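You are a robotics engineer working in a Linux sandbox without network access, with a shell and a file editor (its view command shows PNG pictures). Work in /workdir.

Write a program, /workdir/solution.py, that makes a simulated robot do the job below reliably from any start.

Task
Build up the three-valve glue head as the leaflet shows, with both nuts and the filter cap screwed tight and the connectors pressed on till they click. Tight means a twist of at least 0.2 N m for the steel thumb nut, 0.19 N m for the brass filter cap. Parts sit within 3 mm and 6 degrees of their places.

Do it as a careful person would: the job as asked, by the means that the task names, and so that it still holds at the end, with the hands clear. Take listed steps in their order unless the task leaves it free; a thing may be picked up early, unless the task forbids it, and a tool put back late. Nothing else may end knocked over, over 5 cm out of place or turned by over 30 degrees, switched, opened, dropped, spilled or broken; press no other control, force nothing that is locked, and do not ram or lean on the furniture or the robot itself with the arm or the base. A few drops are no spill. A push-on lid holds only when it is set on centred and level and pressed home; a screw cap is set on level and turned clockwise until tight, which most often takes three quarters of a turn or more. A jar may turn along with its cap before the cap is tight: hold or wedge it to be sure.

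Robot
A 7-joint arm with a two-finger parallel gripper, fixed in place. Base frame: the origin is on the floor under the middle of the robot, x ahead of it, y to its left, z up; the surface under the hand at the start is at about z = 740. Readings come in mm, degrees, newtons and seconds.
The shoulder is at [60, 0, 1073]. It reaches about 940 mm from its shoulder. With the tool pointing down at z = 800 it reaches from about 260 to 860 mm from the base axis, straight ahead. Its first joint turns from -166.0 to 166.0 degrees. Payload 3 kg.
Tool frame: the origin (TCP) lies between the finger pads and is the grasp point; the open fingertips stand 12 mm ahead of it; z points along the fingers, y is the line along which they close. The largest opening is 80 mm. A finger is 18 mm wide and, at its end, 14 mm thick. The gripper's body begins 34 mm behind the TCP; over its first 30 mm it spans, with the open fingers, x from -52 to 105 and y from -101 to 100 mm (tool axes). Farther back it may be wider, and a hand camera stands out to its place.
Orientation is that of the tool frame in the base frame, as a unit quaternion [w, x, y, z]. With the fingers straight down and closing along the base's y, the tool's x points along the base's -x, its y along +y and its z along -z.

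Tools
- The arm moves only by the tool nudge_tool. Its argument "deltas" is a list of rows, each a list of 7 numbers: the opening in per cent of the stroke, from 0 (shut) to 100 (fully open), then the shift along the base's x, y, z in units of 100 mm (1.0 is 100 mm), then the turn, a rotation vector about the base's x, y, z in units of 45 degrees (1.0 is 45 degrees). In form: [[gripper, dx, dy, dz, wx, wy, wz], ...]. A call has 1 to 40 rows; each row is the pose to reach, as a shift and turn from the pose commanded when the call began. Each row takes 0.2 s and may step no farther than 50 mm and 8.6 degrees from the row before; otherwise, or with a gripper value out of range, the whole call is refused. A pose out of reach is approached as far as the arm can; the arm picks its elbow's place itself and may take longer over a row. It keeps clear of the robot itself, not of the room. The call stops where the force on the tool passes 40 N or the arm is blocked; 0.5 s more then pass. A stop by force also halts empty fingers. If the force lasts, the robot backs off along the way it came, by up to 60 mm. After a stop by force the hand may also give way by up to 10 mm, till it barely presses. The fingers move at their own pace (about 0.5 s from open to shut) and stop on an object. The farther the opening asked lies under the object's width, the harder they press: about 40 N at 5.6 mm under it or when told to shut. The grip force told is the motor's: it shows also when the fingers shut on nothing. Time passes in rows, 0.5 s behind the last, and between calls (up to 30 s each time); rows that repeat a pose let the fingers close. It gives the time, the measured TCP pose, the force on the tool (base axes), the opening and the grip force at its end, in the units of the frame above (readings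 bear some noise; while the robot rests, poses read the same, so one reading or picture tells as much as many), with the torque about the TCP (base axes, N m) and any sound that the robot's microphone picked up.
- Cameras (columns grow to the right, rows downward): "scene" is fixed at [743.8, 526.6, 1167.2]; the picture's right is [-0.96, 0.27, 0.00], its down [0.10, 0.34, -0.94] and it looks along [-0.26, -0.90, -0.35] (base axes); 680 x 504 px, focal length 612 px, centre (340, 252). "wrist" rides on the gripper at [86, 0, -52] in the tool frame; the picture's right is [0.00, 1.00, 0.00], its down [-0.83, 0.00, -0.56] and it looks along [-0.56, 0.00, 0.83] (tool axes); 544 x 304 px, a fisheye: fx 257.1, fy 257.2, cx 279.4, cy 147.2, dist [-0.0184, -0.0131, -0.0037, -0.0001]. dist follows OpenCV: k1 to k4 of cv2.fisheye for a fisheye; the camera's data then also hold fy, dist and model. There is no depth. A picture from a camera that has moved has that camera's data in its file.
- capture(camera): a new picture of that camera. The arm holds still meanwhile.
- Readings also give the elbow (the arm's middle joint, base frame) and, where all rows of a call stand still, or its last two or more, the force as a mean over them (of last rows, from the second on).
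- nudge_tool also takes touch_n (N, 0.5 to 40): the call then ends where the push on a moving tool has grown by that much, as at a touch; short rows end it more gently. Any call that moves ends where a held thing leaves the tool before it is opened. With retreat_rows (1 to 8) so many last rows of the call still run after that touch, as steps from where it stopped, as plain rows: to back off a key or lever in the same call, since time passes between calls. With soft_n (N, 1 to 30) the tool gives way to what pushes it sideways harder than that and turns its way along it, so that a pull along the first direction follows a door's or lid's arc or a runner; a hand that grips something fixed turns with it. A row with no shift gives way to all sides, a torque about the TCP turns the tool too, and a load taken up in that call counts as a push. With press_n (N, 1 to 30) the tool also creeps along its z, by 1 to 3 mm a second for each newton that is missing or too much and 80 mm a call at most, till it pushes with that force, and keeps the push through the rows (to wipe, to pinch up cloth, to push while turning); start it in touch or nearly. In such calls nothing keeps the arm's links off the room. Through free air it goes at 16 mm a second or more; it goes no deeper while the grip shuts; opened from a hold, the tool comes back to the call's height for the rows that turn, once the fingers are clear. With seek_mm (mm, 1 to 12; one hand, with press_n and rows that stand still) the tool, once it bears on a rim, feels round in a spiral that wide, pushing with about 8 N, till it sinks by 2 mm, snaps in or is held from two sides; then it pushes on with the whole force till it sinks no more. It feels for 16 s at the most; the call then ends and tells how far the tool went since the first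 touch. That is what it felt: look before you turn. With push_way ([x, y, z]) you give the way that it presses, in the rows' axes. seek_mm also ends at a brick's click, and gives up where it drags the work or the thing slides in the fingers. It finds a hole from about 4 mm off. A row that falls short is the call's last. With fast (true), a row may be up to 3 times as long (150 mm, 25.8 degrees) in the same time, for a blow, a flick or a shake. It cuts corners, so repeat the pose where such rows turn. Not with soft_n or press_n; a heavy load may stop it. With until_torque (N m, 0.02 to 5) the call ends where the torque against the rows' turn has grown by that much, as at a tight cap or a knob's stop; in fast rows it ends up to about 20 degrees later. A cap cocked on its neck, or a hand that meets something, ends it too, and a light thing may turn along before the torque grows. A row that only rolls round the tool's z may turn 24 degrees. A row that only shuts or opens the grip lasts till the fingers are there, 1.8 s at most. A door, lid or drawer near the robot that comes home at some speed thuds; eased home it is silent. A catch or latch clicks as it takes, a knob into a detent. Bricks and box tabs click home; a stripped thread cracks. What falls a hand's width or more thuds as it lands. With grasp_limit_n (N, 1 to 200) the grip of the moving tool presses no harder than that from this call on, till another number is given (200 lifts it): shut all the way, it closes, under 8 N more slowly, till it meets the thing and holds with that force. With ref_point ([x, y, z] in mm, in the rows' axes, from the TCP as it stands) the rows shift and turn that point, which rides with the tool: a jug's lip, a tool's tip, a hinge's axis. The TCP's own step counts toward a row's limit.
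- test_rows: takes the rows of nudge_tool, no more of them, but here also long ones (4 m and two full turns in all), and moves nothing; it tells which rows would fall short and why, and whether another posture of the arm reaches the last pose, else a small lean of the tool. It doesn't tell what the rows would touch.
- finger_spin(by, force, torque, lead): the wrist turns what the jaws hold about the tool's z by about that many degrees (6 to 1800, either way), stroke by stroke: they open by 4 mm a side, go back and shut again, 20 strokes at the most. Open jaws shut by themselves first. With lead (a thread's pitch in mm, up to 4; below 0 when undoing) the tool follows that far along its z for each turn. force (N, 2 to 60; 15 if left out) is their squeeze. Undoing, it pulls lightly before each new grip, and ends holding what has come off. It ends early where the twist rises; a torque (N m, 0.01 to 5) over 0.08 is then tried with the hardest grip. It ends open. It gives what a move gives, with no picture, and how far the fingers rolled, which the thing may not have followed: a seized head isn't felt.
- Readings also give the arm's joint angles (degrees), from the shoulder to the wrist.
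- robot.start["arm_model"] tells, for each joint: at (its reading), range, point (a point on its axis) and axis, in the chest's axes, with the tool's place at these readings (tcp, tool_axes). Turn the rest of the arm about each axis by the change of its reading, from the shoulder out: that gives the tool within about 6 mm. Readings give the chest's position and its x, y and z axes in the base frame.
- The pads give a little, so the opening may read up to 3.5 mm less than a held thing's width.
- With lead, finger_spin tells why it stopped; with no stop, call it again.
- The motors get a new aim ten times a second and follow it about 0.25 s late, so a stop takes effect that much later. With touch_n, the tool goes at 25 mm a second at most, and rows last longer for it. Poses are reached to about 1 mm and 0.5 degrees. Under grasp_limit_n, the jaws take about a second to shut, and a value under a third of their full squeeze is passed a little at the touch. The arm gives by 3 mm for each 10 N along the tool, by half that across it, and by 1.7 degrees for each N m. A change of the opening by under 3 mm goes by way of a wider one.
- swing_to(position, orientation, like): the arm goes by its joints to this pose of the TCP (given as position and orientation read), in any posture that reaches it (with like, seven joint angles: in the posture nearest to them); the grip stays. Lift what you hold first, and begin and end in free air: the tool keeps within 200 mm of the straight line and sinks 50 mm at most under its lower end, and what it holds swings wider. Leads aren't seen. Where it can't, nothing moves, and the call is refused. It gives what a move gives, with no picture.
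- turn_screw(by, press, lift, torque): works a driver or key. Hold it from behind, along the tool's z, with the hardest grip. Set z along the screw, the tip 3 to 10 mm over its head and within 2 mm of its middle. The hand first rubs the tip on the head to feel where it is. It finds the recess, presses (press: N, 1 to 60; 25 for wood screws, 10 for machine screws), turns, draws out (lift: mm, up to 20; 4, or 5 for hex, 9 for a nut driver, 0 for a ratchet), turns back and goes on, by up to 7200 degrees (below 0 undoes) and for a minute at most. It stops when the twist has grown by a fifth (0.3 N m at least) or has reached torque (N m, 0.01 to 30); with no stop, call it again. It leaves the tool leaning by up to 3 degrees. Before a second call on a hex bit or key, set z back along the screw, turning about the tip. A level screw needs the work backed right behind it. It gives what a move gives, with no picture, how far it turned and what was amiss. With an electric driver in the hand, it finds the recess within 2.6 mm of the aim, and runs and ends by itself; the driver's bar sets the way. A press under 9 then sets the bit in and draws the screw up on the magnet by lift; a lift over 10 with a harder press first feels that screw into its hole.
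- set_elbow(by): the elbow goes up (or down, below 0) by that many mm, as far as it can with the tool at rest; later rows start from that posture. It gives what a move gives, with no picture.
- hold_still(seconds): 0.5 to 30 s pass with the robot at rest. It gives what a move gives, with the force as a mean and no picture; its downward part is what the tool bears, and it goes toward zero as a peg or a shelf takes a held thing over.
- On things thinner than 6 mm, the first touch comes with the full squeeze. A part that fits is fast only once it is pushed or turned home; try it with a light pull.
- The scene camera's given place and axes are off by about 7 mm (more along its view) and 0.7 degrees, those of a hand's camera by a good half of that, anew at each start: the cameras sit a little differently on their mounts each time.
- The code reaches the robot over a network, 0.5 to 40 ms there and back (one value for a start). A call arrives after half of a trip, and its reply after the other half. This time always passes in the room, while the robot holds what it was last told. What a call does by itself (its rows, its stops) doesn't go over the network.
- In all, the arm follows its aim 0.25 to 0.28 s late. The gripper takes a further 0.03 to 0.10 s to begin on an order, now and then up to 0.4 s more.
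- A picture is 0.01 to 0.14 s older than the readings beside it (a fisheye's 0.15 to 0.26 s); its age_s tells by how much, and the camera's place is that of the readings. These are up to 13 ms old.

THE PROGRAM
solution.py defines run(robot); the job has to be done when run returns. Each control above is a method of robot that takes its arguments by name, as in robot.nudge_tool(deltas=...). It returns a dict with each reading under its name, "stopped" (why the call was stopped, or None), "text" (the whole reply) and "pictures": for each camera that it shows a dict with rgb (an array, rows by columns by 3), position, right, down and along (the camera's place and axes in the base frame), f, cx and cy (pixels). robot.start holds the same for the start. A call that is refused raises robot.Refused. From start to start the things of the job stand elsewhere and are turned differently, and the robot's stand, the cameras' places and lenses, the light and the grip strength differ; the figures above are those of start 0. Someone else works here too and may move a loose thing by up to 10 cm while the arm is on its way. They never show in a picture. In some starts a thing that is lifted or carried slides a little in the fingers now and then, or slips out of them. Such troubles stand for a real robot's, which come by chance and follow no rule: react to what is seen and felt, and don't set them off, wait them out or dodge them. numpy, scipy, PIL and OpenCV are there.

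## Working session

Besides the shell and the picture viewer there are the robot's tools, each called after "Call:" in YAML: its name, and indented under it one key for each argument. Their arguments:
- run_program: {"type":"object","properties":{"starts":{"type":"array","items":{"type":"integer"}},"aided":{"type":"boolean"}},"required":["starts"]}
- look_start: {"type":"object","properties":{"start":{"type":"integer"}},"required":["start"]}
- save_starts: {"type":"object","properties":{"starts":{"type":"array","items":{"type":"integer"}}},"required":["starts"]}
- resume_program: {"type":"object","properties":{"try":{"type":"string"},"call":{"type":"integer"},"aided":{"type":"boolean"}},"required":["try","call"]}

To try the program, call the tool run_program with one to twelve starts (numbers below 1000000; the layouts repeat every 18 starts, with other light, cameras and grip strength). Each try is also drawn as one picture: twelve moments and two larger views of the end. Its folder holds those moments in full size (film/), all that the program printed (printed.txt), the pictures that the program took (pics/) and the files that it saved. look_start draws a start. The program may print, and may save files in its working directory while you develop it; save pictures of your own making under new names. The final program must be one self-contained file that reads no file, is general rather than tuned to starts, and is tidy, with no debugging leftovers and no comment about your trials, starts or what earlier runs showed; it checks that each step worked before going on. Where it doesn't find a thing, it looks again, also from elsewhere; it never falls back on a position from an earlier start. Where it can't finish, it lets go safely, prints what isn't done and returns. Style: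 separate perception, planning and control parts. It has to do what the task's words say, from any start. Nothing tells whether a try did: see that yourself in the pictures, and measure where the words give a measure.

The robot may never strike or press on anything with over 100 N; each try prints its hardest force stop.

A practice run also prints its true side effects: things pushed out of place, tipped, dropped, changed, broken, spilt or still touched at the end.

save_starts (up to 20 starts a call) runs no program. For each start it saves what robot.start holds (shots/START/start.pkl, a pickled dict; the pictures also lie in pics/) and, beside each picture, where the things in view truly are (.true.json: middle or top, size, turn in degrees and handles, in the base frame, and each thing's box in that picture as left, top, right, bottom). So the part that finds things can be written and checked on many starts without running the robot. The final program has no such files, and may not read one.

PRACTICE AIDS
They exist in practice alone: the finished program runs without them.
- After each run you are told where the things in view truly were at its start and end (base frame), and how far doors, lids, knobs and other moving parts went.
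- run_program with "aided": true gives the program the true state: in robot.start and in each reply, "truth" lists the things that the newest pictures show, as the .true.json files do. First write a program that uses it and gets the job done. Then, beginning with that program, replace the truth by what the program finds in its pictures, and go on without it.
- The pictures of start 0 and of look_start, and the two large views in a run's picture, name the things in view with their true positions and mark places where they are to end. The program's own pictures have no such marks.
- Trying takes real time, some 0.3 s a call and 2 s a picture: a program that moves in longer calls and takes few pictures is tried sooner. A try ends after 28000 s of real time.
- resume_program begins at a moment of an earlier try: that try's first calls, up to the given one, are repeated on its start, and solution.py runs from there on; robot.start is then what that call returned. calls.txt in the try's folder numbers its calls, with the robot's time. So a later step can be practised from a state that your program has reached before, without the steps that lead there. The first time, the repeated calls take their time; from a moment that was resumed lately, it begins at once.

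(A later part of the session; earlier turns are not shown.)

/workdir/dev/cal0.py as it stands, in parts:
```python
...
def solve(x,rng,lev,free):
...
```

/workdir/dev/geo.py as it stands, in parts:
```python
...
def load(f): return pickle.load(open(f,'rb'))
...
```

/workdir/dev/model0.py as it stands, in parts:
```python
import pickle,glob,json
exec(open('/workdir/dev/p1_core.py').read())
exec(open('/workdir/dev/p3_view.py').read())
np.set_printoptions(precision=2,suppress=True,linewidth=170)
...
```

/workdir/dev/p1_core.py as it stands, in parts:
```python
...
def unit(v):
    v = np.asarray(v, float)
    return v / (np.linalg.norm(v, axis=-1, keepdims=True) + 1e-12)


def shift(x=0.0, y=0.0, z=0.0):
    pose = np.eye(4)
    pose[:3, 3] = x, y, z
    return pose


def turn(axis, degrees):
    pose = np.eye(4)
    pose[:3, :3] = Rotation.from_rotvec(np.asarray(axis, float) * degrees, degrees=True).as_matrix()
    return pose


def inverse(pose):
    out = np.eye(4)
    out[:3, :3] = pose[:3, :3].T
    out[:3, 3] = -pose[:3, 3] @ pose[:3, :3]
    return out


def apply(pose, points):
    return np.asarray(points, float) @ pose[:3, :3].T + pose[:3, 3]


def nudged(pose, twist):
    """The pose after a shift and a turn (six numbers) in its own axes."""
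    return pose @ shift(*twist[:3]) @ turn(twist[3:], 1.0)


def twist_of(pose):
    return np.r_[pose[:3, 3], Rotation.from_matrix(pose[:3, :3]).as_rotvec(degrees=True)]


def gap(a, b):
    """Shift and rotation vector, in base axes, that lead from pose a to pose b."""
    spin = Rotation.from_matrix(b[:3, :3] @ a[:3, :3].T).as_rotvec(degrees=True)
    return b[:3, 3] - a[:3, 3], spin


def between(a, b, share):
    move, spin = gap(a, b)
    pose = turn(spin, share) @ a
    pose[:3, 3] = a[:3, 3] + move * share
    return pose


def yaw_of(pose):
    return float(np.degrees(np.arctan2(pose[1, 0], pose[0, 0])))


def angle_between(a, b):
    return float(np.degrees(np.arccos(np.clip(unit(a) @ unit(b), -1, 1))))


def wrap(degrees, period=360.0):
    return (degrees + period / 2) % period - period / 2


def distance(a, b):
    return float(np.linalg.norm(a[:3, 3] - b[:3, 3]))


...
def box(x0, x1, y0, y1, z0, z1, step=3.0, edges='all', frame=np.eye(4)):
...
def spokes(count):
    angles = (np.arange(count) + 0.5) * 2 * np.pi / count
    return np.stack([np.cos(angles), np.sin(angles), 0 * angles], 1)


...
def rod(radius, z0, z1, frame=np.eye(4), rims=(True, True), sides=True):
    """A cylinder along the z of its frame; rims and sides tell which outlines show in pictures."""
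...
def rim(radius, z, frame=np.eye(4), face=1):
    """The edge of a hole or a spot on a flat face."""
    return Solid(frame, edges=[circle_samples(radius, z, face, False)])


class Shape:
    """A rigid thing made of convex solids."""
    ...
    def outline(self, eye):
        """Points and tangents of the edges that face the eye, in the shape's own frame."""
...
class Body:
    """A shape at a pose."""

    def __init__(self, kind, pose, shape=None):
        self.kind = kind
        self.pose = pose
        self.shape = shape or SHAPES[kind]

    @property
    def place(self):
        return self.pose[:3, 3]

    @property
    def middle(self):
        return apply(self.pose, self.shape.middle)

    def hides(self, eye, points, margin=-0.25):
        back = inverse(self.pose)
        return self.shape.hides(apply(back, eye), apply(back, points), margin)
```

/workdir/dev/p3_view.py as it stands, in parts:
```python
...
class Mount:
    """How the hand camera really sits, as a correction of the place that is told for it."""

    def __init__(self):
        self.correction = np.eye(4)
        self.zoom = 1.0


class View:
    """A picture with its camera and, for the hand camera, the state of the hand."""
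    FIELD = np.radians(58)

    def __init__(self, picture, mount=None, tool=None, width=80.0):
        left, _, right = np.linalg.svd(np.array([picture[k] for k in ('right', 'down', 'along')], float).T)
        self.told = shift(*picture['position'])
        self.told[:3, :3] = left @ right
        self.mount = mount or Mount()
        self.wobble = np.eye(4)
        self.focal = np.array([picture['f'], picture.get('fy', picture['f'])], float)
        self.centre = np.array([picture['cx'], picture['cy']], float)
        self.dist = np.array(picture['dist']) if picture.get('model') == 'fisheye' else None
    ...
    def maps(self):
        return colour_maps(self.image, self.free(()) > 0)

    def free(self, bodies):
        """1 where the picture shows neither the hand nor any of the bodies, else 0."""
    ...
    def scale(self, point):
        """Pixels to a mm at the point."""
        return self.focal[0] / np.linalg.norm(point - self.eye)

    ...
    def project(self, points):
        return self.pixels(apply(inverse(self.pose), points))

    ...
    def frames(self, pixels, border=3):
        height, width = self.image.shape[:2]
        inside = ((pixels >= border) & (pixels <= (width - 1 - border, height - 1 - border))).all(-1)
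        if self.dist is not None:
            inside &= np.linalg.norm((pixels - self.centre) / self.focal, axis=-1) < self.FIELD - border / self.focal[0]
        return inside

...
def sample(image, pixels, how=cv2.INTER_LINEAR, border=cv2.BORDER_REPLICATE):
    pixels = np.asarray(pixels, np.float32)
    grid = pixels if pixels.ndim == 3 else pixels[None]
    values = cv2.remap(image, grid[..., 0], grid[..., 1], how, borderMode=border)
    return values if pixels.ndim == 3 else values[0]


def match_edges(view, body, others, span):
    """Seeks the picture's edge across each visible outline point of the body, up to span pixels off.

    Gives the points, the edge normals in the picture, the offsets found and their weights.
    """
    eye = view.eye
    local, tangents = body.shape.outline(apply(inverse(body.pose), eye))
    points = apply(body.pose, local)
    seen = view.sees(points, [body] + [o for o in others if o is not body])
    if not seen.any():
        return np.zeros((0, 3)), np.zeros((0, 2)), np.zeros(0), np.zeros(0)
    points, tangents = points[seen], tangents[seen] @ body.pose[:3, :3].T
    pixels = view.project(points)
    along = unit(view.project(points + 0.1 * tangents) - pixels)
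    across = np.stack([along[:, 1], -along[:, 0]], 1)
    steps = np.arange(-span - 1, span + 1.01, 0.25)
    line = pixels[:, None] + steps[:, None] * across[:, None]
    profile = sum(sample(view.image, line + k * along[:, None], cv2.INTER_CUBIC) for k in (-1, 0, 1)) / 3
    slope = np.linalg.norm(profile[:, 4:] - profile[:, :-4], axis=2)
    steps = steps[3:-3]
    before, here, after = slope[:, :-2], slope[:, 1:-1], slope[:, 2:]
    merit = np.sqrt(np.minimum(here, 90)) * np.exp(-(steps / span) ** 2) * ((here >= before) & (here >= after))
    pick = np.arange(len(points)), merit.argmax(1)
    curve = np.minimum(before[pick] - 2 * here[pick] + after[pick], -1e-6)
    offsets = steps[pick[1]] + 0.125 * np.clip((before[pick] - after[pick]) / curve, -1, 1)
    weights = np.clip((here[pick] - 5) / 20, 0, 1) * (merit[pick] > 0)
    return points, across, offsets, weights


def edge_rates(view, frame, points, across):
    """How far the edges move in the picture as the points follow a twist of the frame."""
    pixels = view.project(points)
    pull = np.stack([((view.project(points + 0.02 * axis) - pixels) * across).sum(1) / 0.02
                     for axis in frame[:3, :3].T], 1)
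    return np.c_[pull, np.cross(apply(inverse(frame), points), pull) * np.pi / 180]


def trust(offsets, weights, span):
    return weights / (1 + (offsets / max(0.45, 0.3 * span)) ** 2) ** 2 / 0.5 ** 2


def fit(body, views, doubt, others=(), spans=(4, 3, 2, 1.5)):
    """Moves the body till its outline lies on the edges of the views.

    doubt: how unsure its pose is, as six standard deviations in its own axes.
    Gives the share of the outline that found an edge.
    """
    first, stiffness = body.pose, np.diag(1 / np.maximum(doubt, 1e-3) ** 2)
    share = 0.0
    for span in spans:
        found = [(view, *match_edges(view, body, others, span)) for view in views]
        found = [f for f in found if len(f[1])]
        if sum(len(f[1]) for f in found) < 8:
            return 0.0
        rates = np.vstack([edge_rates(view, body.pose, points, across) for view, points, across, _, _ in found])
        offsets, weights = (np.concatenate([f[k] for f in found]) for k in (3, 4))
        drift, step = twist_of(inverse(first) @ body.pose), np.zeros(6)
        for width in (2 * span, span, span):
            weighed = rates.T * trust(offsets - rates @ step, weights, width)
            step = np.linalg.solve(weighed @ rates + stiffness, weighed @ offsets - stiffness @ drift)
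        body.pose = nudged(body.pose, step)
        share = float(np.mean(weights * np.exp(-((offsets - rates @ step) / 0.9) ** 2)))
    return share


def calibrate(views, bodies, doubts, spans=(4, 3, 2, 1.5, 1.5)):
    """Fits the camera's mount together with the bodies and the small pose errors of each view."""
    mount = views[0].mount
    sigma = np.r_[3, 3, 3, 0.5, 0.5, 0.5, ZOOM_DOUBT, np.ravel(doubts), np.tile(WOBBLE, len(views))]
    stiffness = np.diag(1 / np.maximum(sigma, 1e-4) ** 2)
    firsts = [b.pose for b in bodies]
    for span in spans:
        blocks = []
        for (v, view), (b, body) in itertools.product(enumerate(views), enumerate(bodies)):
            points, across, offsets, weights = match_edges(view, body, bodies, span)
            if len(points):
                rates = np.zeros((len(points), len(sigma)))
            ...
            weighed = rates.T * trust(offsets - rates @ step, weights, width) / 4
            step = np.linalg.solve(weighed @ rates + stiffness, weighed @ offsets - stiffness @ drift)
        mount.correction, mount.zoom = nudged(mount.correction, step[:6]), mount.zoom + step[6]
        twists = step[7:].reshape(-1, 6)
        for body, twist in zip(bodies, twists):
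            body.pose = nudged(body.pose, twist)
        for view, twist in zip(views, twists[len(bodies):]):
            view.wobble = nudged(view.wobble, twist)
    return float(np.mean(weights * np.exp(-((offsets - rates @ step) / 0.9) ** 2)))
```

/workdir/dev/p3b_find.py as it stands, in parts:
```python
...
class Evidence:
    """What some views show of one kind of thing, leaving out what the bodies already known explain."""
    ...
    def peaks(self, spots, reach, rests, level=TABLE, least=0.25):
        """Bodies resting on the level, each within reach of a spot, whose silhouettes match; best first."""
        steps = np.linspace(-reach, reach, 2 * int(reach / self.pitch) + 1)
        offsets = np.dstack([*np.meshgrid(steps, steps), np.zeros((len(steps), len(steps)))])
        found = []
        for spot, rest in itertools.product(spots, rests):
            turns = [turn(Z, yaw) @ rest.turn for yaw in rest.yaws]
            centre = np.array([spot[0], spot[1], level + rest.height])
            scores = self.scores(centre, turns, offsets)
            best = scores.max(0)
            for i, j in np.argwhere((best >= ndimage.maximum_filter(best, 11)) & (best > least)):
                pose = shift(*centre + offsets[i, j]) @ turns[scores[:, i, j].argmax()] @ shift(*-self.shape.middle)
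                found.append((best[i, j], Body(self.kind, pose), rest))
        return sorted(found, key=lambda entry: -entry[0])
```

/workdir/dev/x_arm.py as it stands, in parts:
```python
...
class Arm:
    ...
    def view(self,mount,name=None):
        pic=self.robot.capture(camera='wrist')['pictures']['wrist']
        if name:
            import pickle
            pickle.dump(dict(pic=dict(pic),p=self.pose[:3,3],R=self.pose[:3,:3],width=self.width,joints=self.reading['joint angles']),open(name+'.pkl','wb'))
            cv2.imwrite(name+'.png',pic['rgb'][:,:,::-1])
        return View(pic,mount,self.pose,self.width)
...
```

```bash
cd /workdir/dev; python - <<'E'
s=open('p1_core.py').read()
s=s.replace("pose[:3, :3] = Rotation.from_rotvec(np.asarray(axis, float) * degrees, degrees=True).as_matrix()","pose[:3, :3] = cv2.Rodrigues(np.radians(np.asarray(axis, float) * degrees))[0]")
s=s.replace('''def angle_between(a, b):''','''def bearing(point):
    return float(np.degrees(np.arctan2(point[1], point[0])))


def tilt_of(pose):
    return angle_between(pose[:3, 2], Z)


def angle_between(a, b):''')
s=s.replace("return float(np.degrees(np.arctan2(pose[1, 0], pose[0, 0])))","return bearing(pose[:3, 0])")
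s=s.replace('''def distance(a, b):''','''def lattice(*axes):
    """All combinations of the values along each axis, one point to a row."""
    return np.stack(np.meshgrid(*axes, indexing='ij'), -1).reshape(-1, len(axes)).astype(float)


def distance(a, b):''')
s=s.replace('''    @property
    def middle(self):
        return apply(self.pose, self.shape.middle)
''','''    @property
    def middle(self):
        return apply(self.pose, self.shape.middle)

    @property
    def points(self):
        return apply(self.pose, np.vstack([self.shape.corners, self.shape.edges[:, 0]]))
''')
open('p1_core.py','w').write(s)
E
cat > p2_kit.py <<'E'

# ----------------------------------------------------------------------------------------------
# The kit and the hand
#
# A part's frame has its origin in the middle of its foot, with z up as it is fitted. The manifold's
# origin is on the table under valve 2, with x toward the filter port and y away from its front.
# ----------------------------------------------------------------------------------------------

TABLE = 740.0
VALVES = (-65.0, 0.0, 65.0)
STUDS = (-32.5, 32.5)
PORT = 132.0
DECK = 56.0
RACK_SLOTS = [shift(x, 0, 4) for x in (-45, 0, 45)]
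SOCKET = shift(0, -31, 10)
GLAND = shift(z=14) @ turn(X, 90)
THREAD_LEAD = 1.5

SHAPES = {
    'manifold': Shape(
        box(-93, 157, -23, 23, 32, 56.3, edges='top'), box(-93, 157, -20, 20, 0, 32, edges='none'),
        box(-124, 188, -34.5, 34.5, 0, 3, step=6),
        *[rod(3.9, 56, 126.3, shift(x), rims=(False, True)) for x in STUDS],
        *[rod(6.3, 56, 68, shift(x)) for x in VALVES], *[rim(3.5, 68, shift(x)) for x in VALVES],
        rod(15.6, 56, 68, shift(PORT)), rim(11.4, 68, shift(PORT))),
    'deck': Shape(box(-93, 157, -23, 23, 0, 0.3)),
    'leaflet': Shape(box(-210, 210, 0, 2, 0, 320, step=10, frame=turn(X, -35))),
    'rack': Shape(box(-69.2, 69.2, -18, 18, 0, 28.6)),
    'seal': Shape(rod(12.9, 0, 8), rim(7.4, 8), rim(7.4, 0, face=-1)),
    'plunger': Shape(rod(6, 25, 48.5, rims=(True, False)), rod(4.4, 48.5, 49.5, rims=(False, True), sides=False),
                     rod(1.5, 0, 25, rims=(False, False), sides=False)),
    'tube': Shape(rod(13.7, 0, 6.1), rod(9.4, 6, 39.4), rod(3.9, 39.4, 48, rims=(True, False)),
                  rod(1.8, 48, 50.8, rims=(False, True), sides=False)),
    'coil': Shape(box(-16.8, 16.8, -16.8, 16.8, 0, 34.1), rim(10.1, 34.1), box(-10.8, 10.8, -42.7, -16.8, 0, 9.9),
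                  box(-6.1, 6.1, -34.7, -27.3, 9.9, 15.8, step=2)),
    'bar': Shape(box(-78.9, 78.9, -11.9, 11.9, 0, 9.8), *[rim(5.1, 9.8, shift(x)) for x in VALVES],
                 *[rim(4.7, 9.8, shift(x)) for x in STUDS]),
    'nut': Shape(rod(13.4, 5.7, 15.2), rim(4.1, 15.2), rod(8.6, 0, 5.7, rims=(True, False))),
    'connector': Shape(box(-10.7, 10.7, -10.7, 10.7, 0, 23.9), rod(6.5, 10.7, 17, GLAND, rims=(False, False)),
                       rod(5, 17, 20.5, GLAND, rims=(False, True))),
    'filter': Shape(rod(10.4, 0, 46.2), rim(7.9, 46.2)),
    'cap': Shape(rod(19.9, 0, 39.8), rod(16.6, 39.8, 43, rims=(False, True), sides=False)),
}

# The colour that fills a thing's silhouette, and the colour that is not to be seen right round it.
COLOURS = {'deck': ('white', 'white'), 'leaflet': ('thing', 'white'), 'rack': ('white', 'white'),
           'seal': ('blue', 'blue'), 'bar': ('red', 'red'), 'tube': ('brass', 'brass'), 'cap': ('brass', 'brass'),
           'coil': ('thing', 'grey'), 'connector': ('grey', 'grey'), 'nut': ('grey', 'grey'),
           'filter': ('grey', 'grey'), 'plunger': ('grey', 'grey')}

# After how many degrees about its z a thing is the same again; 0 for round things.
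PERIODS = {'deck': 180, 'rack': 180, 'bar': 180, 'leaflet': 360, 'coil': 360, 'connector': 360}


class Part:
    """How a kind of part is fitted and handled.

    seats: its places on the manifold. mouth: how far over its seat it first meets what guides it.
    grips: where the pads may bite, as point, closing axis and width. lies: turns into its other rests.
    """

    def __init__(self, name, seats, mouth, grips, lies=()):
        self.name, self.seats, self.mouth, self.grips, self.lies = name, seats, mouth, grips, lies


ON_SIDES = [turn(Y, 90), turn(Y, -90), turn(X, -90)]
UPSIDE_DOWN = turn(Y, 180)

# In the order of the leaflet.
PARTS = {
    'seal': Part('seal', [shift(x, 0, DECK) for x in VALVES], 12, [((0, 0, 7), Y, 25.8)]),
    'plunger': Part('plunger needle', [shift(x, 0, 46) for x in VALVES], 22, [((0, 0, 38), Y, 12)], [turn(Y, 90)]),
    'tube': Part('core tube', [shift(x, 0, 64) for x in VALVES], 32, [((0, 0, 27), Y, 18.8)], [turn(Y, 96.5)]),
    'coil': Part('valve coil', [shift(x, 0, 70) for x in VALVES], 45,
                 [((0, 0, 26), Y, 33.6), ((0, 0, 22), X, 33.6)], [*ON_SIDES, UPSIDE_DOWN]),
    'bar': Part('clamp bar', [shift(0, 0, 104)], 22, [((x, 0, 7.5), Y, 23.8) for x in (0, -16, 16, -50, 50)],
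                [turn(X, 90)]),
    'nut': Part('thumb nut', [shift(x, 0, 114) for x in STUDS], 12, [((0, 0, 11.5), Y, 26.4)],
                [UPSIDE_DOWN, turn(Y, 90), turn(Y, 50)]),
    'connector': Part('connector', [shift(x, 0, 70) @ SOCKET for x in VALVES], 8,
                      [((0, 0, 14), X, 21.4), ((0, -4.9, 14), Y, 31.2)], [*ON_SIDES, UPSIDE_DOWN]),
    'filter': Part('filter screen', [shift(PORT, 0, 44)], 24, [((0, 0, 34), Y, 21.2)], [turn(Y, 90)]),
    'cap': Part('filter cap', [shift(PORT, 0, DECK)], 34, [((0, 0, 35), Y, 39.8)], [turn(Y, 90), UPSIDE_DOWN]),
}


class Rest:
    """A way for a thing to lie on a level: its turn from upright, its middle's height and the yaws to try."""

    def __init__(self, kind, spin=np.eye(4)):
        shape = SHAPES[kind]
        self.turn = spin
        self.height = -apply(spin, shape.corners - shape.middle)[:, 2].min()
        period = PERIODS.get(kind, 0) if abs(spin[2, 2]) > 0.99 else 360
        step = min(12.0, np.degrees(0.25 * shape.sizes[1] / shape.radius))
        self.yaws = np.linspace(0, period, int(period / step) + 1, endpoint=False)


def hand_shape(width):
    """The fingers and the underside of the gripper, a little too large, as they hide things."""
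    solids = [box(-24, 24, -102, 102, -100, -32, edges='none')]
    for side in (1, -1):
        solids.append(box(-10.5, 10.5, *sorted([side * (width / 2 - 1.5), side * (width / 2 + 16)]), -14, 13.5,
                          edges='none'))
        solids.append(box(-12, 12, *sorted([side * width / 2, side * (width / 2 + 28)]), -40, -10, edges='none'))
    return Shape(*solids)


def skin(x0, x1, y0, y1, z0, z1, pitch):
    """Points on the faces of a box."""
    low, high = np.array([x0, y0, z0]), np.array([x1, y1, z1])
    points = lattice(*[np.linspace(a, b, int(abs(b - a) / pitch) + 2) for a, b in zip(low, high)])
    return points[((points == low) | (points == high)).any(1)]


@functools.lru_cache(64)
def hand_points(width):
    """Points all over the hand in the tool frame: fingers, body, the box on its back, the camera, the wrist."""
    finger = np.vstack([skin(-9, 9, 0, 14.5, -6, 12, 4), skin(-10, 10, 0, 21, -11, -6, 5),
                        skin(-10.5, 10.5, 0, 26.5, -34, -11, 6)]) + width / 2 * Y
    wrist = [56 * spokes(28) + z * Z for z in range(-260, -100, 14)]
    return np.vstack([finger, finger * (1, -1, 1), skin(-18.5, 18.5, -102, 102, -62, -31, 7),
                      skin(-32, 32, -102, 102, -105, -64, 12), skin(-53, -28, -16, 16, -80, -41, 6),
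                      skin(76, 113, -14, 14, -90, -44, 8), skin(31, 76, -8, 8, -105, -62, 10), *wrist])
E
cat > p5_plan.py <<'E'

# ----------------------------------------------------------------------------------------------
# Planning: reach, room, routes and grasps
# ----------------------------------------------------------------------------------------------

SHOULDER = np.array([60.0, 0.0, 1073.0])
UPPER_ARM, FOREARM, WRIST_BACK, WRIST_ASIDE = 326.6, 392.8, 207.0, 88.0
DOWN = np.diag([-1.0, 1.0, -1.0, 1.0])
ROLL_RANGE = (-190.0, 100.0)
WRIST_BALL = 72 * unit(lattice((-2, -1, 0, 1, 2), (-2, -1, 0, 1, 2), (-2, -1)))


def stance_of(pose):
    """A tool pose as six numbers: its place, its lean from straight down and its roll, as the last joint counts it."""
    along = pose[:3, 2]
    lean = unit([along[1], -along[0], 0]) * angle_between(along, -Z)
    roll = bearing(pose[:3, 3] - SHOULDER) - yaw_of(turn(lean, -1) @ pose @ DOWN)
    return np.r_[pose[:3, 3], lean[:2], wrap(roll + 45) - 45]


def pose_of(stance):
    yaw = bearing(stance[:3] - SHOULDER) - stance[5]
    return shift(*stance[:3]) @ turn([*stance[3:5], 0], 1) @ turn(Z, yaw) @ DOWN


def wrist_of(pose):
    along = pose[:3, 2]
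    flange = pose[:3, 3] - WRIST_BACK * along
    out = (flange - SHOULDER) * (1, 1, 0)
    return flange - WRIST_ASIDE * unit(out - (out @ along) * along)


def strain(pose):
    """How awkward a tool pose is for the arm: 0 at ease, infinite out of reach."""
    line = wrist_of(pose) - SHOULDER
    stretch, aside = np.linalg.norm(line), np.hypot(*line[:2])
    if stretch > UPPER_ARM + FOREARM - 8 or aside < 170:
        return np.inf
    roll = stance_of(pose)[5]
    dip = np.arccos(np.clip((stretch ** 2 + FOREARM ** 2 - UPPER_ARM ** 2) / (2 * stretch * FOREARM), -1, 1))
    pitch = bearing([pose[:2, 2] @ line[:2] / aside, pose[2, 2]])
    bend = bearing([aside, line[2]]) - np.degrees(dip) - 12 - pitch
    if bend < -15 or not ROLL_RANGE[0] < roll < ROLL_RANGE[1]:
        return np.inf
    return max(0, stretch - 690) / 2 + max(0, 15 - bend) / 2 + max(0, abs(roll + 45) - 115) / 4


class Room:
    """The heights of all that stands on and round the bench, as a map in the manifold's frame with 1 mm cells."""
    LOW, SIZE = np.array([-800, -700]), (1600, 1300)
    MARGINS = {6: 0.0, 4: 4.0, 2: 16.0, 1: 30.0, 0: 45.0}
    TRAVEL_MARGIN, TALLEST_LOOSE = 10, 50.0

    def __init__(self, frame, ground, bodies):
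        self.frame, self.back = frame, inverse(frame)
        self.heights = cv2.resize(np.float32(ground), self.SIZE[::-1], interpolation=cv2.INTER_NEAREST)
        self.layers = {}
        for body in bodies:
            for solid in body.shape.solids:
                self.stamp(solid, self.back @ body.pose)

    def stamp(self, solid, pose):
        corners = apply(pose, solid.corners)
        spots = corners[:, :2] - self.LOW
        low = np.clip(np.floor(spots.min(0)).astype(int), 0, np.subtract(self.SIZE, 1))
        high = np.clip(np.ceil(spots.max(0)).astype(int) + 1, low + 1, self.SIZE)
        inside = np.zeros(high - low, np.uint8)
        cv2.fillConvexPoly(inside, cv2.convexHull(np.int32((spots - low)[:, ::-1] * 16)), 1, cv2.LINE_8, 4)
        x, y = np.ogrid[low[0]:high[0], low[1]:high[1]]
        roof = np.full(inside.shape, corners[:, 2].max())
        for plane in solid.planes:
            normal = pose[:3, :3] @ plane[:3]
            if normal[2] > 0.3:
                offset = plane[3] + normal @ (pose[:3, 3] - (*self.LOW, 0))
                roof = np.minimum(roof, (offset - normal[0] * x - normal[1] * y) / normal[2])
        patch = self.heights[low[0]:high[0], low[1]:high[1]]
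        np.maximum(patch, roof * inside, out=patch)

    def grown(self, margin):
        if margin not in self.layers:
            disc = cv2.getStructuringElement(cv2.MORPH_ELLIPSE, (2 * margin + 1,) * 2)
            self.layers[margin] = cv2.dilate(self.heights, disc)
        return self.layers[margin]

    def cloud(self, pose, points):
        """The map cells and the heights of points that ride with the tool, and of the arm's wrist."""
        local = np.vstack([apply(self.back @ pose, points), apply(self.back, wrist_of(pose) + WRIST_BALL)])
        cells = np.clip((local[:, :2] - self.LOW + 0.5).astype(int), 0, np.subtract(self.SIZE, 1))
        return tuple(cells.T), local[:, 2]

    def cramp(self, pose, points):
        """A cost that grows as the way straight down to the pose gets narrow; infinite where it is blocked."""
        cells, heights = self.cloud(pose, points)
        cost = np.inf
        for margin in sorted(self.MARGINS):
            if (self.grown(margin)[cells] > heights).any():
                break
            cost = self.MARGINS[margin]
        return cost

    def safe_height(self, pose, points):
        """The least height of the tool at which it can travel there, also over a part that was moved unseen."""
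        cells, heights = self.cloud(pose, points)
        under = np.maximum(self.grown(self.TRAVEL_MARGIN)[cells], self.TALLEST_LOOSE)
        return pose[2, 3] + (under - heights).max() + self.TRAVEL_MARGIN

    def clearings(self, area, near):
        """Spots within the area (points that span it) with much room round them and at an easy reach; best first."""
        room = cv2.distanceTransform(np.uint8(self.heights[::5, ::5] < 2), cv2.DIST_L2, 5) * 5
        inside = np.zeros(room.shape, np.uint8)
        cv2.fillConvexPoly(inside, cv2.convexHull(np.int32((apply(self.back, area)[:, 1::-1] - self.LOW[::-1]) / 5)), 1)
        cells = np.argwhere((inside > 0) & (room > 40))
        spots = apply(self.frame, np.c_[cells * 5 + self.LOW, np.zeros(len(cells))])
        reach = np.hypot(*(spots - SHOULDER)[:, :2].T)
        merit = (np.minimum(room[tuple(cells.T)], 140) - 0.5 * np.maximum(0, np.abs(reach - 520) - 90)
                 - 0.04 * np.linalg.norm(spots - near, axis=1))
        chosen = []
        while len(chosen) < 4 and merit.max(initial=-np.inf) > -np.inf:
            chosen.append(spots[merit.argmax()])
            merit[np.linalg.norm(spots - chosen[-1], axis=1) < 70] = -np.inf
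        return chosen


def route(start, goal, room, points):
    """Legs from start to goal: straight up, across no higher than need be, straight down. None if there is no way."""
    a, b = stance_of(start), stance_of(goal)
    length = np.hypot(*(b - a)[:2]) + 2 * (abs(b[5] - a[5]) + 2 * np.hypot(*(b - a)[3:5]))
    if length < 6:
        return [[start, goal]]
    along = np.linspace(0, length, int(length / 10) + 2)
    for pull in (0, 80, 160, 260):
        stances = a + np.outer(along / length, b - a)
        inward = unit((SHOULDER - stances[:, :3]) * (1, 1, 0))
        stances[:, :3] += inward * pull * np.sin(np.pi * along / length)[:, None]
        needs = np.array([room.safe_height(pose_of(s), points) for s in stances])
        slope = 0.7 * np.maximum(0, np.abs(along - along[:, None]) - 25)
        stances[:, 2] = np.maximum(stances[:, 2], (needs - slope).max(1))
        across = [pose_of(s) for s in stances]
        if stances[:, 2].max() < TABLE + 520 and all(np.isfinite(strain(p)) for p in across[2:-2]):
            return [[start, across[0]], across, [across[-1], goal]]
    return None


def outlook(camera, target, span, roll, pitch):
    """The tool pose from which the hand camera sees the target from so far off, clear of the fingers.

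    camera: its pose in the tool frame. pitch: how far the hand tips to make it look more steeply down.
    """
    pose = turn(Z, bearing(target - SHOULDER) - roll) @ turn(Y, pitch) @ DOWN
    return shift(*target - apply(pose @ camera, span * unit([0, -0.08, 1]))) @ pose
E
cat > p6_arm.py <<'E'

# ----------------------------------------------------------------------------------------------
# Control: moving the arm
# ----------------------------------------------------------------------------------------------


class Trouble(Exception):
    """A step that did not work out."""


class Slip(Trouble):
    """The part has left the fingers."""


def paced(poses, step, angle=8.0):
    """Rows along the poses (the first is where the tool is), none longer than step or turning more than angle."""
    gaps = [np.linalg.norm(gap(a, b), axis=1) for a, b in zip(poses, poses[1:])]
    clock = np.r_[0, np.cumsum([max(move / step, spin / angle) + 1e-6 for move, spin in gaps])]
    marks = np.interp(np.linspace(0, clock[-1], int(clock[-1]) + 2)[1:], clock, np.arange(len(poses)))
    firsts = np.minimum(marks.astype(int), len(poses) - 2)
    return [between(poses[k], poses[k + 1], mark - k) for k, mark in zip(firsts, marks)]


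class Arm:
    """The arm, the gripper and the hand camera. Moves are reckoned from the pose as it was last read."""
    COMPLIANCE = np.array([0.15, 0.15, 0.3])

    def __init__(self, robot):
        self.robot = robot
        self.reading = robot.start
        self.opening = self.width
        self.mount = Mount()
        self.camera = inverse(self.pose) @ View(robot.start['pictures']['wrist']).told
        self.loaded = False

    @property
    def pose(self):
        w, x, y, z = self.reading['orientation']
        pose = shift(*self.reading['position'])
        pose[:3, :3] = Rotation.from_quat([x, y, z, w]).as_matrix()
        return pose

    @property
    def width(self):
        return float(self.reading['width'])

    @property
    def force(self):
        return np.array(self.reading.get('mean force', self.reading['wrist_force']), float)

    @property
    def heard(self):
        return str(self.reading.get('heard') or '')

    def rows(self, start, poses):
        grip = float(np.clip(self.opening / 0.8, 0, 100))
        return [[grip, *map(float, np.r_[move / 100, spin / 45])] for move, spin in (gap(start, p) for p in poses)]

    def send(self, poses, **options):
        """Runs the rows, in as many calls as they need. False if one was stopped."""
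        start = self.pose
        while poses:
            turned = np.cumsum([np.linalg.norm(gap(a, b)[1]) for a, b in zip([start, *poses], poses[:40])])
            count = max(1, np.count_nonzero(turned < 170))
            self.reading = self.robot.nudge_tool(deltas=self.rows(start, poses[:count]), **options)
            if self.loaded and (self.width < 4 or 'left the tool' in str(self.reading['stopped'])):
                raise Slip('the part slipped out of the fingers')
            if self.reading['stopped']:
                return False
            start, poses = poses[count - 1], poses[count:]
        return True

    def move(self, goal, step=20.0, rest=0, **options):
        return self.send(paced([self.pose, goal], step) + [goal] * rest, **options)

    def rise(self, height, step=15.0, **options):
        return self.move(shift(z=height) @ self.pose, step, **options)

    def reaches(self, poses):
        """Asks the robot whether it can run through the poses."""
        poses = paced([self.pose, *poses], 120, 30)
        return 'would fall short' not in self.robot.test_rows(deltas=self.rows(self.pose, poses[:40]))

    def follow(self, legs):
        """Runs the legs of a route, slowly on the way up and down, and comes to rest at their ends."""
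        speeds = (15, 25 if self.loaded else 42, 15) if len(legs) == 3 else (15,)
        rows = []
        for leg, speed in zip(legs, speeds):
            if len(leg) > 2 or distance(*leg) > 1 or len(legs) == 1:
                rows += paced(leg, speed) + [leg[-1]]
        if not self.send(rows + rows[-1:]):
            raise Trouble(f'the arm was stopped on its way ({self.reading["stopped"]})')

    def settle(self, goal, slack=0.45):
        """Takes out the small error with which a pose is reached."""
        for _ in range(6):
            move, spin = gap(self.pose, goal)
            if np.hypot(*move[:2]) < slack and abs(move[2]) < 2 * slack and np.linalg.norm(spin) < 0.7:
                return
            if not self.move(between(self.pose, goal, 0.85), 10, rest=1):
                return

    def unload(self, keep=0.0):
        """Gives way to the force on the tool, so that nothing springs when the fingers open. keep: a push to leave."""
        for _ in range(4):
            self.send([self.pose] * 3)
            excess = self.force - keep * Z
            if np.linalg.norm(excess) < 2:
                return
            axes = self.pose[:3, :3]
            self.move(shift(*0.8 * axes @ (self.COMPLIANCE * (excess @ axes))) @ self.pose, 3)

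    def squeeze(self, force):
        self.opening = 0.0
        self.send([self.pose] * 2, grasp_limit_n=force)

    def open(self, width):
        self.opening, self.loaded = width, False
        self.send([self.pose] * 2)

    def look(self):
        reply = self.robot.capture(camera='wrist')
        return View(reply['pictures']['wrist'], self.mount, self.pose, self.width)
E
cat > d_head.py <<'E'
import pickle,glob,json,time,sys,os
for _f in ('p1_core','p2_kit','p3_view','p3b_find','p4_bench','p5_plan','p5b_grasp','p6_arm','p7_job'):
    if os.path.exists('/workdir/dev/%s.py'%_f): exec(compile(open('/workdir/dev/%s.py'%_f).read(),'/workdir/dev/%s.py'%_f,'exec'))
np.set_printoptions(precision=2,suppress=True,linewidth=200)
ZOOM_DOUBT=0.01; WOBBLE=[.15,.15,.15,.04,.04,.04]
def mkview(f,mount=None):
    r=pickle.load(open(f,'rb'));T=shift(*r['p']);T[:3,:3]=r['R']
    v=View(r['pic'],mount,T,r['width']);v.name=f;v.truth=r.get('truth');return v
def overlay(view,bodies,sc=2,crop=None,others=None):
    im=cv2.resize(view.image.astype(np.uint8)[:,:,::-1],None,fx=sc,fy=sc,interpolation=cv2.INTER_CUBIC)
    for b in bodies:
        pts=match_edges(view,b,bodies if others is None else others,2)[0]
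        if len(pts):
            for u in view.project(pts): cv2.circle(im,tuple(np.round(((u+.5)*sc-.5)*4).astype(int)),3 if sc>1.5 else 2,(0,0,255) if b.kind!='bar' else (0,255,255),-1,cv2.LINE_AA,2)
    if crop is not None:
        u=view.project(crop[0]);h=crop[1]
        im=cv2.copyMakeBorder(im,*[int(h*sc)]*4,cv2.BORDER_CONSTANT)
        x,y=np.round(np.clip(u,0,view.image.shape[1::-1])*sc).astype(int);im=im[y:y+2*int(h*sc),x:x+2*int(h*sc)]
    return im
def grid(ims,cols,out='/workdir/view/m.png'):
    h=max(i.shape[0] for i in ims); w=max(i.shape[1] for i in ims)
    m=np.zeros(((len(ims)+cols-1)//cols*h,cols*w,3),np.uint8)
    for k,i in enumerate(ims): m[k//cols*h:k//cols*h+i.shape[0],k%cols*w:k%cols*w+i.shape[1]]=i
    cv2.imwrite(out,m)
E
cat > t3.py <<'E'
exec(open('d_head.py').read())
ims=[]
for f in ['017_start18/over1','017_start19/over2','017_start20/over0','017_start21/over2','017_start22/over0','017_start23/over0','017_start18/over0','017_start20/over1','017_start21/over1']:
    v=mkview('../runs/'+f+'.pkl');t=time.time()
    P=lattice(range(-1000,1001,140),range(-1000,1001,140));r=np.hypot(*P.T)
    e=Evidence('deck',[v],[])
    pk=e.peaks(P[(r>300)&(r<850)],70,[Rest('deck')],TABLE+DECK)
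    print(f,round(time.time()-t,1))
    res=[]
    for s,b,r in pk[:3]:
        for fl in (0,180):
            c=Body('manifold',b.pose@shift(32)@turn(Z,fl)@shift(-32,0,-DECK))
            sh=fit(c,[v],[10,10,0,0,0,5],spans=(8,6,4,3,2,1.5));res.append((sh*s,c))
            if fl==0: print('   %.2f'%s,b.place.round(),round(yaw_of(b.pose)),end='')
            print('->',c.place.round(1),round(yaw_of(c.pose),1),'%.2f'%sh,end='')
        print()
    if not res: continue
    man=max(res,key=lambda r:r[0])[1]
    sv=View(pickle.load(open('../shots/%d/start.pkl'%(int(f[9:11])-18),'rb'))['pictures']['scene'])
    e=Evidence('leaflet',[v],[man]);t=time.time()
    pk=e.peaks(apply(man.pose,lattice(range(-200,301,100),range(200,501,100),[0])),50,[Rest('leaflet')])
    for s,b,r in pk[:2]:
        p0=twist_of(inverse(man.pose)@b.pose);sh=fit(b,[v],[20,20,0,0,0,8],spans=(10,8,6,4,3,2));print('  leaflet %.2f %.2f'%(s,sh),p0,twist_of(inverse(man.pose)@b.pose),round(time.time()-t,1))
    ims.append(overlay(v,[man]+[p[1] for p in pk[:1]],1))
grid(ims,3)
E
python t3.py
```

```text
017_start18/over1 1.3
   0.56 [ 456. -370.  796.] 46-> [ 451.4 -376.   740. ] 44.8 0.50-> [ 497.9 -329.7  740. ] -135.1 0.52
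   0.53 [ 432. -393.  796.] 46-> [ 431.3 -396.2  740. ] 45.0 0.44-> [ 482.6 -345.   740. ] -135.1 0.45
   0.52 [ 440. -385.  796.] 46-> [ 446.2 -381.5  740. ] 44.9 0.60-> [ 492.1 -336.   740. ] -135.3 0.74
  leaflet 0.49 0.36 [-40.51 333.54   1.15   0.    -0.   123.64] [-53.49 340.77   1.15   0.    -0.   126.02] 0.4
  leaflet 0.45 0.97 [ 63.73 248.76   1.15   0.    -0.    -4.1 ] [ 67.5  235.02   1.15   0.    -0.    -0.83] 0.4
017_start19/over2 1.3
   0.49 [469. 424. 796.] 134-> [470.  424.5 740. ] 134.8 0.46-> [430.3 464.5 740. ] -45.1 0.56
   0.48 [492. 400. 796.] 134-> [492.7 401.8 740. ] 134.9 0.45-> [451.7 442.8 740. ] -45.0 0.44
   0.45 [731. 347. 796.] 113-> [768.6 372.2 740. ] 133.5 0.38-> [724.8 418.8 740. ] -46.2 0.41
  leaflet 0.48 0.98 [ 38.95 207.29   1.15  -0.    -0.    -1.31] [ 64.19 208.05   1.15  -0.    -0.    -0.21] 0.4
  leaflet 0.47 0.98 [ 50.93 201.67   1.15  -0.    -0.    -1.31] [ 64.22 208.05   1.15  -0.    -0.    -0.21] 0.4
017_start20/over0 1.4
   0.56 [596.  49. 796.] 93-> [594.5  48.  740. ] 90.6 0.52-> [593.7 113.  740. ] -89.3 0.67
   0.56 [811. -36. 796.] 87-> [808.7 -43.2 740. ] 88.6 0.34-> [810.4  25.3 740. ] -91.5 0.32
   0.50 [811.  49. 796.] 87-> [810.9  47.6 740. ] 88.2 0.36-> [813.  110.8 740. ] -91.8 0.32
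  leaflet 0.44 0.98 [ 36.47 257.09   1.15  -0.    -0.    -3.59] [ 42.98 247.23   1.15  -0.    -0.    -2.43] 0.4
  leaflet 0.42 0.69 [ 39.71 257.72   1.15  -0.     0.   170.61] [ 38.04 250.17   1.15  -0.     0.   177.56] 0.4
017_start21/over2 1.2
   0.49 [453. 525. 796.] 134-> [454.2 521.9 740. ] 134.9 0.63-> [408.4 568.  740. ] -45.2 0.72
   0.48 [494. 488. 796.] 139-> [491.1 484.6 740. ] 134.9 0.35-> [448.4 527.6 740. ] -45.1 0.38
   0.46 [375. 595. 796.] 134-> [378.3 598.4 740. ] 134.6 0.32-> [331.4 647.  740. ] -45.7 0.40
  leaflet 0.53 0.30 [-61.57 221.68   1.15   0.     0.   138.08] [-82.03 230.75   1.15   0.     0.   141.6 ] 0.2
  leaflet 0.44 0.27 [-37.4  278.57   1.15   0.     0.   126.47] [-60.98 276.01   1.15   0.     0.   129.11] 0.2
017_start22/over0 1.4
   0.53 [588.  49. 796.] 93-> [589.9  46.1 740. ] 89.9 0.60-> [590.1 110.8 740. ] -90.1 0.73
   0.52 [787.  -5. 796.] 87-> [791.   -6.9 740. ] 87.4 0.34-> [793.8  55.3 740. ] -92.5 0.35
   0.48 [795.  18. 796.] 87-> [792.1  17.1 740. ] 87.5 0.34-> [795.   81.4 740. ] -92.6 0.36
  leaflet 0.47 0.93 [  3.74 249.2    1.15  -0.     0.    -2.79] [ -1.95 233.31   1.15  -0.     0.    -2.44] 0.4
  leaflet 0.46 0.58 [ 13.92 249.88   1.15  -0.     0.   171.4 ] [  4.83 235.71   1.15   0.     0.   177.54] 0.4
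017_start23/over0 1.2
   0.57 [588.  41. 796.] 93-> [585.6  43.5 740. ] 89.8 0.62-> [585.9 107.8 740. ] -90.2 0.74
   0.48 [780.  72. 796.] 87-> [783.1  69.9 740. ] 90.6 0.34-> [782.5 135.7 740. ] -89.4 0.36
   0.48 [588.  18. 796.] 93-> [585.5  18.6 740. ] 89.9 0.46-> [585.7  83.8 740. ] -90.2 0.46
  leaflet 0.47 0.50 [-52.8  241.7    1.15  -0.     0.   171.51] [-86.22 232.94   1.15  -0.     0.   177.57] 0.4
  leaflet 0.44 0.16 [ 13.35 317.54   1.15  -0.     0.   136.67] [ 21.9  315.93   1.15  -0.     0.   135.88] 0.4
017_start18/over0 1.1
   0.53 [ 432. -393.  796.] 46-> [ 433.1 -392.8  740. ] 44.9 0.46-> [ 475.4 -350.7  740. ] -135.1 0.45
   0.47 [ 448. -378.  796.] 46-> [ 447.1 -378.9  740. ] 45.0 0.69-> [ 492.5 -333.6  740. ] -135.0 0.80
   0.47 [ 438. -383.  796.] 41-> [ 442.1 -383.9  740. ] 44.9 0.52-> [ 492.5 -333.6  740. ] -135.0 0.80
  leaflet 0.55 0.63 [  74.07  245.41    1.15    0.      0.   -178.53] [ 83.67 237.25   1.15  -0.     0.   179.26] 0.8
  leaflet 0.50 0.93 [ 81.2  231.24   1.15   0.    -0.    -4.34] [ 85.72 234.23   1.15   0.    -0.    -0.73] 0.8
017_start20/over1 1.4
   0.52 [596.  57. 796.] 93-> [594.5  52.4 740. ] 90.3 0.68-> [593.9 117.2 740. ] -89.5 0.80
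   0.50 [795. -52. 796.] 87-> [797. -48. 740.] 88.3 0.34-> [798.6  13.2 740. ] -91.5 0.34
   0.40 [803.  26. 796.] 87-> [798.9  22.  740. ] 88.3 0.39-> [800.8  81.9 740. ] -91.7 0.38
  leaflet 0.52 0.38 [122.68 241.35   1.15  -0.     0.   170.84] [100.27 250.94   1.15  -0.    -0.   173.58] 0.7
  leaflet 0.51 0.91 [ 44.91 248.84   1.15  -0.    -0.    -3.36] [ 36.76 249.54   1.15  -0.    -0.    -1.88] 0.7
017_start21/over1 1.4
   0.46 [788.  21. 796.] 41-> [798.5  33.8 740. ] 45.0 0.15-> [826.2  61.5 740. ] -135.1 0.15
   0.38 [798.  27. 796.] 46-> [810.7  46.  740. ] 45.0 0.15-> [842.1  77.3 740. ] -135.1 0.15
   0.37 [868.  89. 796.] 46-> [870.7 105.8 740. ] 45.0 0.15-> [917.1 152.2 740. ] -135.0 0.14
  leaflet 0.36 0.78 [-14.68 151.65   1.15  -0.    -0.   100.25] [-77.94 173.07   1.15  -0.    -0.   124.12] 0.4
  leaflet 0.35 0.83 [ 92.67 127.08   1.15  -0.    -0.    88.63] [114.31 172.74   1.15  -0.    -0.   124.43] 0.4
```

```bash
cd /workdir/dev; python - <<'E'
s=open('p3_view.py').read()
a=s.index("def trust("); b=s.index("def calibrate(")
s=s[:a]+'''def trust(offsets, weights, span):
    return weights / (1 + (offsets / np.maximum(0.45, 0.3 * span)) ** 2) ** 2 / 0.5 ** 2


def agreement(offsets, weights):
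    return float(np.mean(weights * np.exp(-(offsets / 0.9) ** 2)))


def fit(body, views, doubt, others=(), off=3.0, frame=None):
    """Moves the body, which may be some mm off, till its outline lies on the edges of the views.

    doubt: how unsure its pose is, as six standard deviations in the frame (level and at its middle if left out).
    Gives the share of the outline that found an edge.
    """
    first = shift(*body.middle) if frame is None else frame
    frame, local = first, inverse(first) @ body.pose
    stiffness = np.diag(1 / np.maximum(doubt, 1e-3) ** 2)
    for narrowing in (1, 0.65, 0.4, 0):
        blocks = []
        for view in views:
            span = round(float(np.clip(narrowing * off * view.scale(body.middle), 1.5 + narrowing, 14)) * 4) / 4
            points, across, offsets, weights = match_edges(view, body, others, span)
            if len(points):
                blocks.append((edge_rates(view, frame, points, across), offsets, weights, np.full(len(points), span)))
        if sum(len(block[1]) for block in blocks) < 8:
            return 0.0
        rates, offsets, weights, spans = (np.concatenate(part) for part in zip(*blocks))
        drift, step = twist_of(inverse(first) @ frame), np.zeros(6)
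        for width in (2 * spans, spans, spans):
            weighed = rates.T * trust(offsets - rates @ step, weights, width)
            step = np.linalg.solve(weighed @ rates + stiffness, weighed @ offsets - stiffness @ drift)
        frame = nudged(frame, step)
        body.pose = frame @ local
    return agreement(offsets - rates @ step, weights)


'''+s[b:]
s=s.replace("    return float(np.mean(weights * np.exp(-((offsets - rates @ step) / 0.9) ** 2)))\n","    return agreement(offsets - rates @ step, weights)\n")
s=s.replace("""    local, tangents = body.shape.outline(apply(inverse(body.pose), eye))
    points = apply(body.pose, local)
""","""    local, tangents = body.shape.outline(apply(inverse(body.pose), eye))
    points = apply(body.pose, local)
""")
s=s.replace("sigma = np.r_[3, 3, 3, 0.5, 0.5, 0.5, ZOOM_DOUBT, np.ravel(doubts), np.tile(WOBBLE, len(views))]","sigma = np.r_[Mount.DOUBT, np.ravel(doubts), np.tile(View.WOBBLE, len(views))]")
s=s.replace('''as a correction of the place that is told for it."""
''','''as a correction of the place that is told for it."""
    DOUBT = (3, 3, 3, 0.5, 0.5, 0.5, 0.005)
''')
s=s.replace("    FIELD = np.radians(58)\n","    FIELD = np.radians(58)\n    WOBBLE = (0.15, 0.15, 0.15, 0.04, 0.04, 0.04)\n")
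open('p3_view.py','w').write(s)
E
cat > p4_bench.py <<'E'

# ----------------------------------------------------------------------------------------------
# Perception: what stands where on the bench
# ----------------------------------------------------------------------------------------------

ON_LEVEL = np.array([1, 1, 0, 0, 0, 1.0])


def bench_bearing(view):
    """The direction in which the view shows the table top within the arm's reach, or None."""
    points = lattice(range(-700, 701, 20), range(-700, 701, 20), [TABLE])
    points = points[np.abs(np.hypot(points[:, 0], points[:, 1]) - 500) < 200]
    pixels = view.project(points)
    green = sample(view.maps['table'], pixels) * view.frames(pixels)
    return bearing(green @ points) if green.sum() > 100 else None


def find_manifold(views):
    """Seeks the manifold's bright top, then slides the whole shape along it, either way round, to fit the edges."""
    spots = lattice(range(-980, 981, 140), range(-980, 981, 140))
    spots = spots[np.abs(np.hypot(*spots.T) - 580) < 300]
    best, found = 0.2, None
    for score, deck in Evidence('deck', views, []).peaks(spots, 70, [Rest('deck')], TABLE + DECK)[:5]:
        fit(deck, views, 10 * ON_LEVEL, off=10)
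        middle = deck.shape.middle[0]
        for slide, flip in itertools.product(range(-40, 41, 10), (0, 180)):
            body = Body('manifold', deck.pose @ shift(middle + slide) @ turn(Z, flip) @ shift(-middle, 0, -DECK))
            merit = fit(body, views, 10 * ON_LEVEL, off=8) ** 2 * (score + 0.3)
            if merit > best:
                best, found = merit, body
    return found


def find_leaflet(views, manifold):
    """Seeks the leaflet, which stands behind the manifold and faces the same way."""
    rest = Rest('leaflet')
    rest.yaws = yaw_of(manifold.pose) + np.arange(-30, 31, 6)
    spots = apply(manifold.pose, lattice(range(-200, 201, 100), range(200, 501, 100), [0]))
    best, found = 0.15, None
    for score, body in Evidence('leaflet', views, [manifold]).peaks(spots, 50, [rest])[:8]:
        fit(body, views, 20 * ON_LEVEL, off=25)
        merit = fit(body, views, 20 * ON_LEVEL, off=8) * score
        if merit > best:
            best, found = merit, body
    return found


def map_ground(views, frame, known):
    """Heights over the table, on a 5 mm grid in the frame, of the walls and of whatever else no known body explains.

    A room is convex, so there is no wall between the robot and the table top that was seen.
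    """
    pitch = 5
    size = np.array(Room.SIZE) // pitch
    cells = lattice(range(size[0]), range(size[1]), [0]) * pitch + (*Room.LOW + pitch / 2, 0)
    layers = [np.dstack([view.maps['table'], view.maps['thing']]) * view.free(known)[..., None] for view in views]

    def votes(height):
        points = apply(frame, cells + height * Z).reshape(*size, 3)
        return sum(sample(layer, view.project(points), border=cv2.BORDER_CONSTANT) > 0.6
                   for view, layer in zip(views, layers))

    def hull(spots):
        return cv2.fillConvexPoly(np.zeros(size, np.uint8), cv2.convexHull(np.int32(spots[:, ::-1])), 1) > 0

    green, other = np.moveaxis(votes(0), 2, 0)
    labels = ndimage.label(ndimage.binary_opening(green > 2 * other, iterations=3))[0]
    top = np.argwhere(labels == 1 + np.bincount(labels.ravel(), minlength=2)[1:].argmax())
    stand = (apply(inverse(frame), SHOULDER + 200 * spokes(12))[:, :2] - Room.LOW) / pitch
    clutter = ndimage.binary_opening((other > 0) & (green == 0), iterations=2) & hull(top)
    ground = np.zeros(size)
    for seen, assumed in ((0, 30), (30, 60), (60, 120), (120, 280)):
        clutter &= votes(seen)[..., 0] == 0
        ground[clutter] = assumed
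    ground[~hull(np.vstack([top, stand]))] = 1000
    return ground
E
sed -i 's/found.append((best\[i, j\], Body(self.kind, pose), rest))/found.append((best[i, j], Body(self.kind, pose)))/' p3b_find.py
cat > x_survey.py <<'E'
exec(open('/workdir/dev/d_head.py').read())
def save(arm,name):
    r=arm.robot.capture(camera='wrist');pic=r['pictures']['wrist']
    pickle.dump(dict(pic=dict(pic),p=arm.pose[:3,3],R=arm.pose[:3,:3],width=arm.width,truth=r.get('truth')),open(name+'.pkl','wb'))
    return View(pic,arm.mount,arm.pose,arm.width)
def go(arm,goal,room):
    legs=route(arm.pose,goal,room,hand_points(round(arm.opening)))
    arm.follow(legs)
def vantage(arm,room,target,span,rolls,pitches):
    now=stance_of(arm.pose)[5];opts=[]
    for (i,roll),(j,pitch) in itertools.product(enumerate(rolls),enumerate(pitches)):
        p=outlook(arm.camera,target,span,roll,pitch)
        if np.isfinite(strain(p)) and room.safe_height(p,hand_points(round(arm.opening)))<=p[2,3]:
            opts.append((strain(p)+10*j+(i>1)*40+abs(roll-now)/6,roll,pitch,p))
    return min(opts,key=lambda o:o[0])[3] if opts else None
def run(robot):
    t0=time.time()
    arm=Arm(robot);az=bench_bearing(View(robot.start['pictures']['scene']))
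    room=Room(shift(z=TABLE),np.zeros((2,2)),[])
    arm.opening=10;views=[]
    for k,pitch in enumerate((22,-12)):
        go(arm,turn(Z,az)@shift(450,0,1110)@turn(Y,pitch)@DOWN,room);views.append(save(arm,f'o{k}'))
    man=find_manifold(views);leaf=find_leaflet(views,man)
    print(az,man.place,yaw_of(man.pose),twist_of(inverse(man.pose)@leaf.pose),time.time()-t0)
    room=Room(man.pose,map_ground(views,man.pose,[man,leaf]),[man,leaf])
    k=0
    for x,y in ((330,-150),(110,-150),(-110,-150),(-330,-150),(-330,120),(-110,120),(110,120),(330,120)):
        p=vantage(arm,room,apply(man.pose,(x,y,0)),300,(0,-180,-90,90),(25,12,0))
        if p is None: print('no view',x,y);continue
        go(arm,p,room);save(arm,f's{k}');k+=1
    for k,roll in enumerate((-180,-125,-70,-15,40,90)):
        p=vantage(arm,room,apply(man.pose,(32,0,DECK)),210,(roll,),(0,10,-10,20))
        if p is None: print('no view',roll);continue
        go(arm,p,room);save(arm,f'c{k}')
    print(time.time()-t0)
E
cd ..; cat > solution.py <<'E'
exec(open('/workdir/dev/x_survey.py').read())
E
cd dev; python - <<'E'
exec(open('d_head.py').read())
for s in (0,1,5,13):
    st=pickle.load(open(f'../shots/{s}/start.pkl','rb'))
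    class R: start=st
    a=Arm(R);az=bench_bearing(View(st['pictures']['scene']));room=Room(shift(z=TABLE),np.zeros((2,2)),[])
    g=turn(Z,az)@shift(450,0,1110)@turn(Y,22)@DOWN;t=time.time()
    legs=route(a.pose,g,room,hand_points(10));print(stance_of(a.pose),stance_of(g),strain(g),np.abs(pose_of(stance_of(g))-g).max(),[len(l) for l in legs],len(paced(legs[1],42)),time.time()-t,len(hand_points(10)))
v=mkview('../runs/017_start19/over2.pkl');t=time.time();m=find_manifold([v]);print(m.place,yaw_of(m.pose),time.time()-t)
l=find_leaflet([v],m);print(twist_of(inverse(m.pose)@l.pose),time.time()-t)
g=map_ground([v],m.pose,[m,l]);r=Room(m.pose,g,[m,l]);print(time.time()-t);r.grown(10);print(time.time()-t)
cv2.imwrite('../view/m.png',cv2.resize(np.uint8(np.clip(np.sqrt(r.heights.T[::-1])*13,0,255)),None,fx=.5,fy=.5))
E
```

```text
[ 548.9   -66.8  1145.2     0.     -0.     -7.78] [ 311.43 -324.82 1110.     15.88   15.23   -6.05] 0.0 3.639644141628651e-12 [2, 46, 2] 9 0.04292702674865723 2602
[ 439.6   204.8  1050.1     0.     -0.     28.35] [ 356.09  275.13 1110.    -13.45   17.41    5.21] 0.0 3.6398106750823445e-12 [2, 26, 2] 6 0.03633761405944824 2602
[ 410.7  -273.7  1093.9     0.     -0.    -37.97] [ 446.78  -53.71 1110.      2.63   21.84   -1.05] 0.0 3.639755163931113e-12 [2, 40, 2] 6 0.03879857063293457 2602
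[ 320.1   459.5  1109.2     0.     -0.     60.49] [ 449.92   -8.28 1110.      0.4    22.     -0.16] 0.0 3.639699652779882e-12 [2, 71, 2] 12 0.04534721374511719 2602
[435.92 458.87 740.  ] -45.163963988586 2.8651583194732666
[ 56.16 208.04   1.15   0.    -0.    -0.18] 3.0832161903381348
3.1260502338409424
3.154994487762451
```

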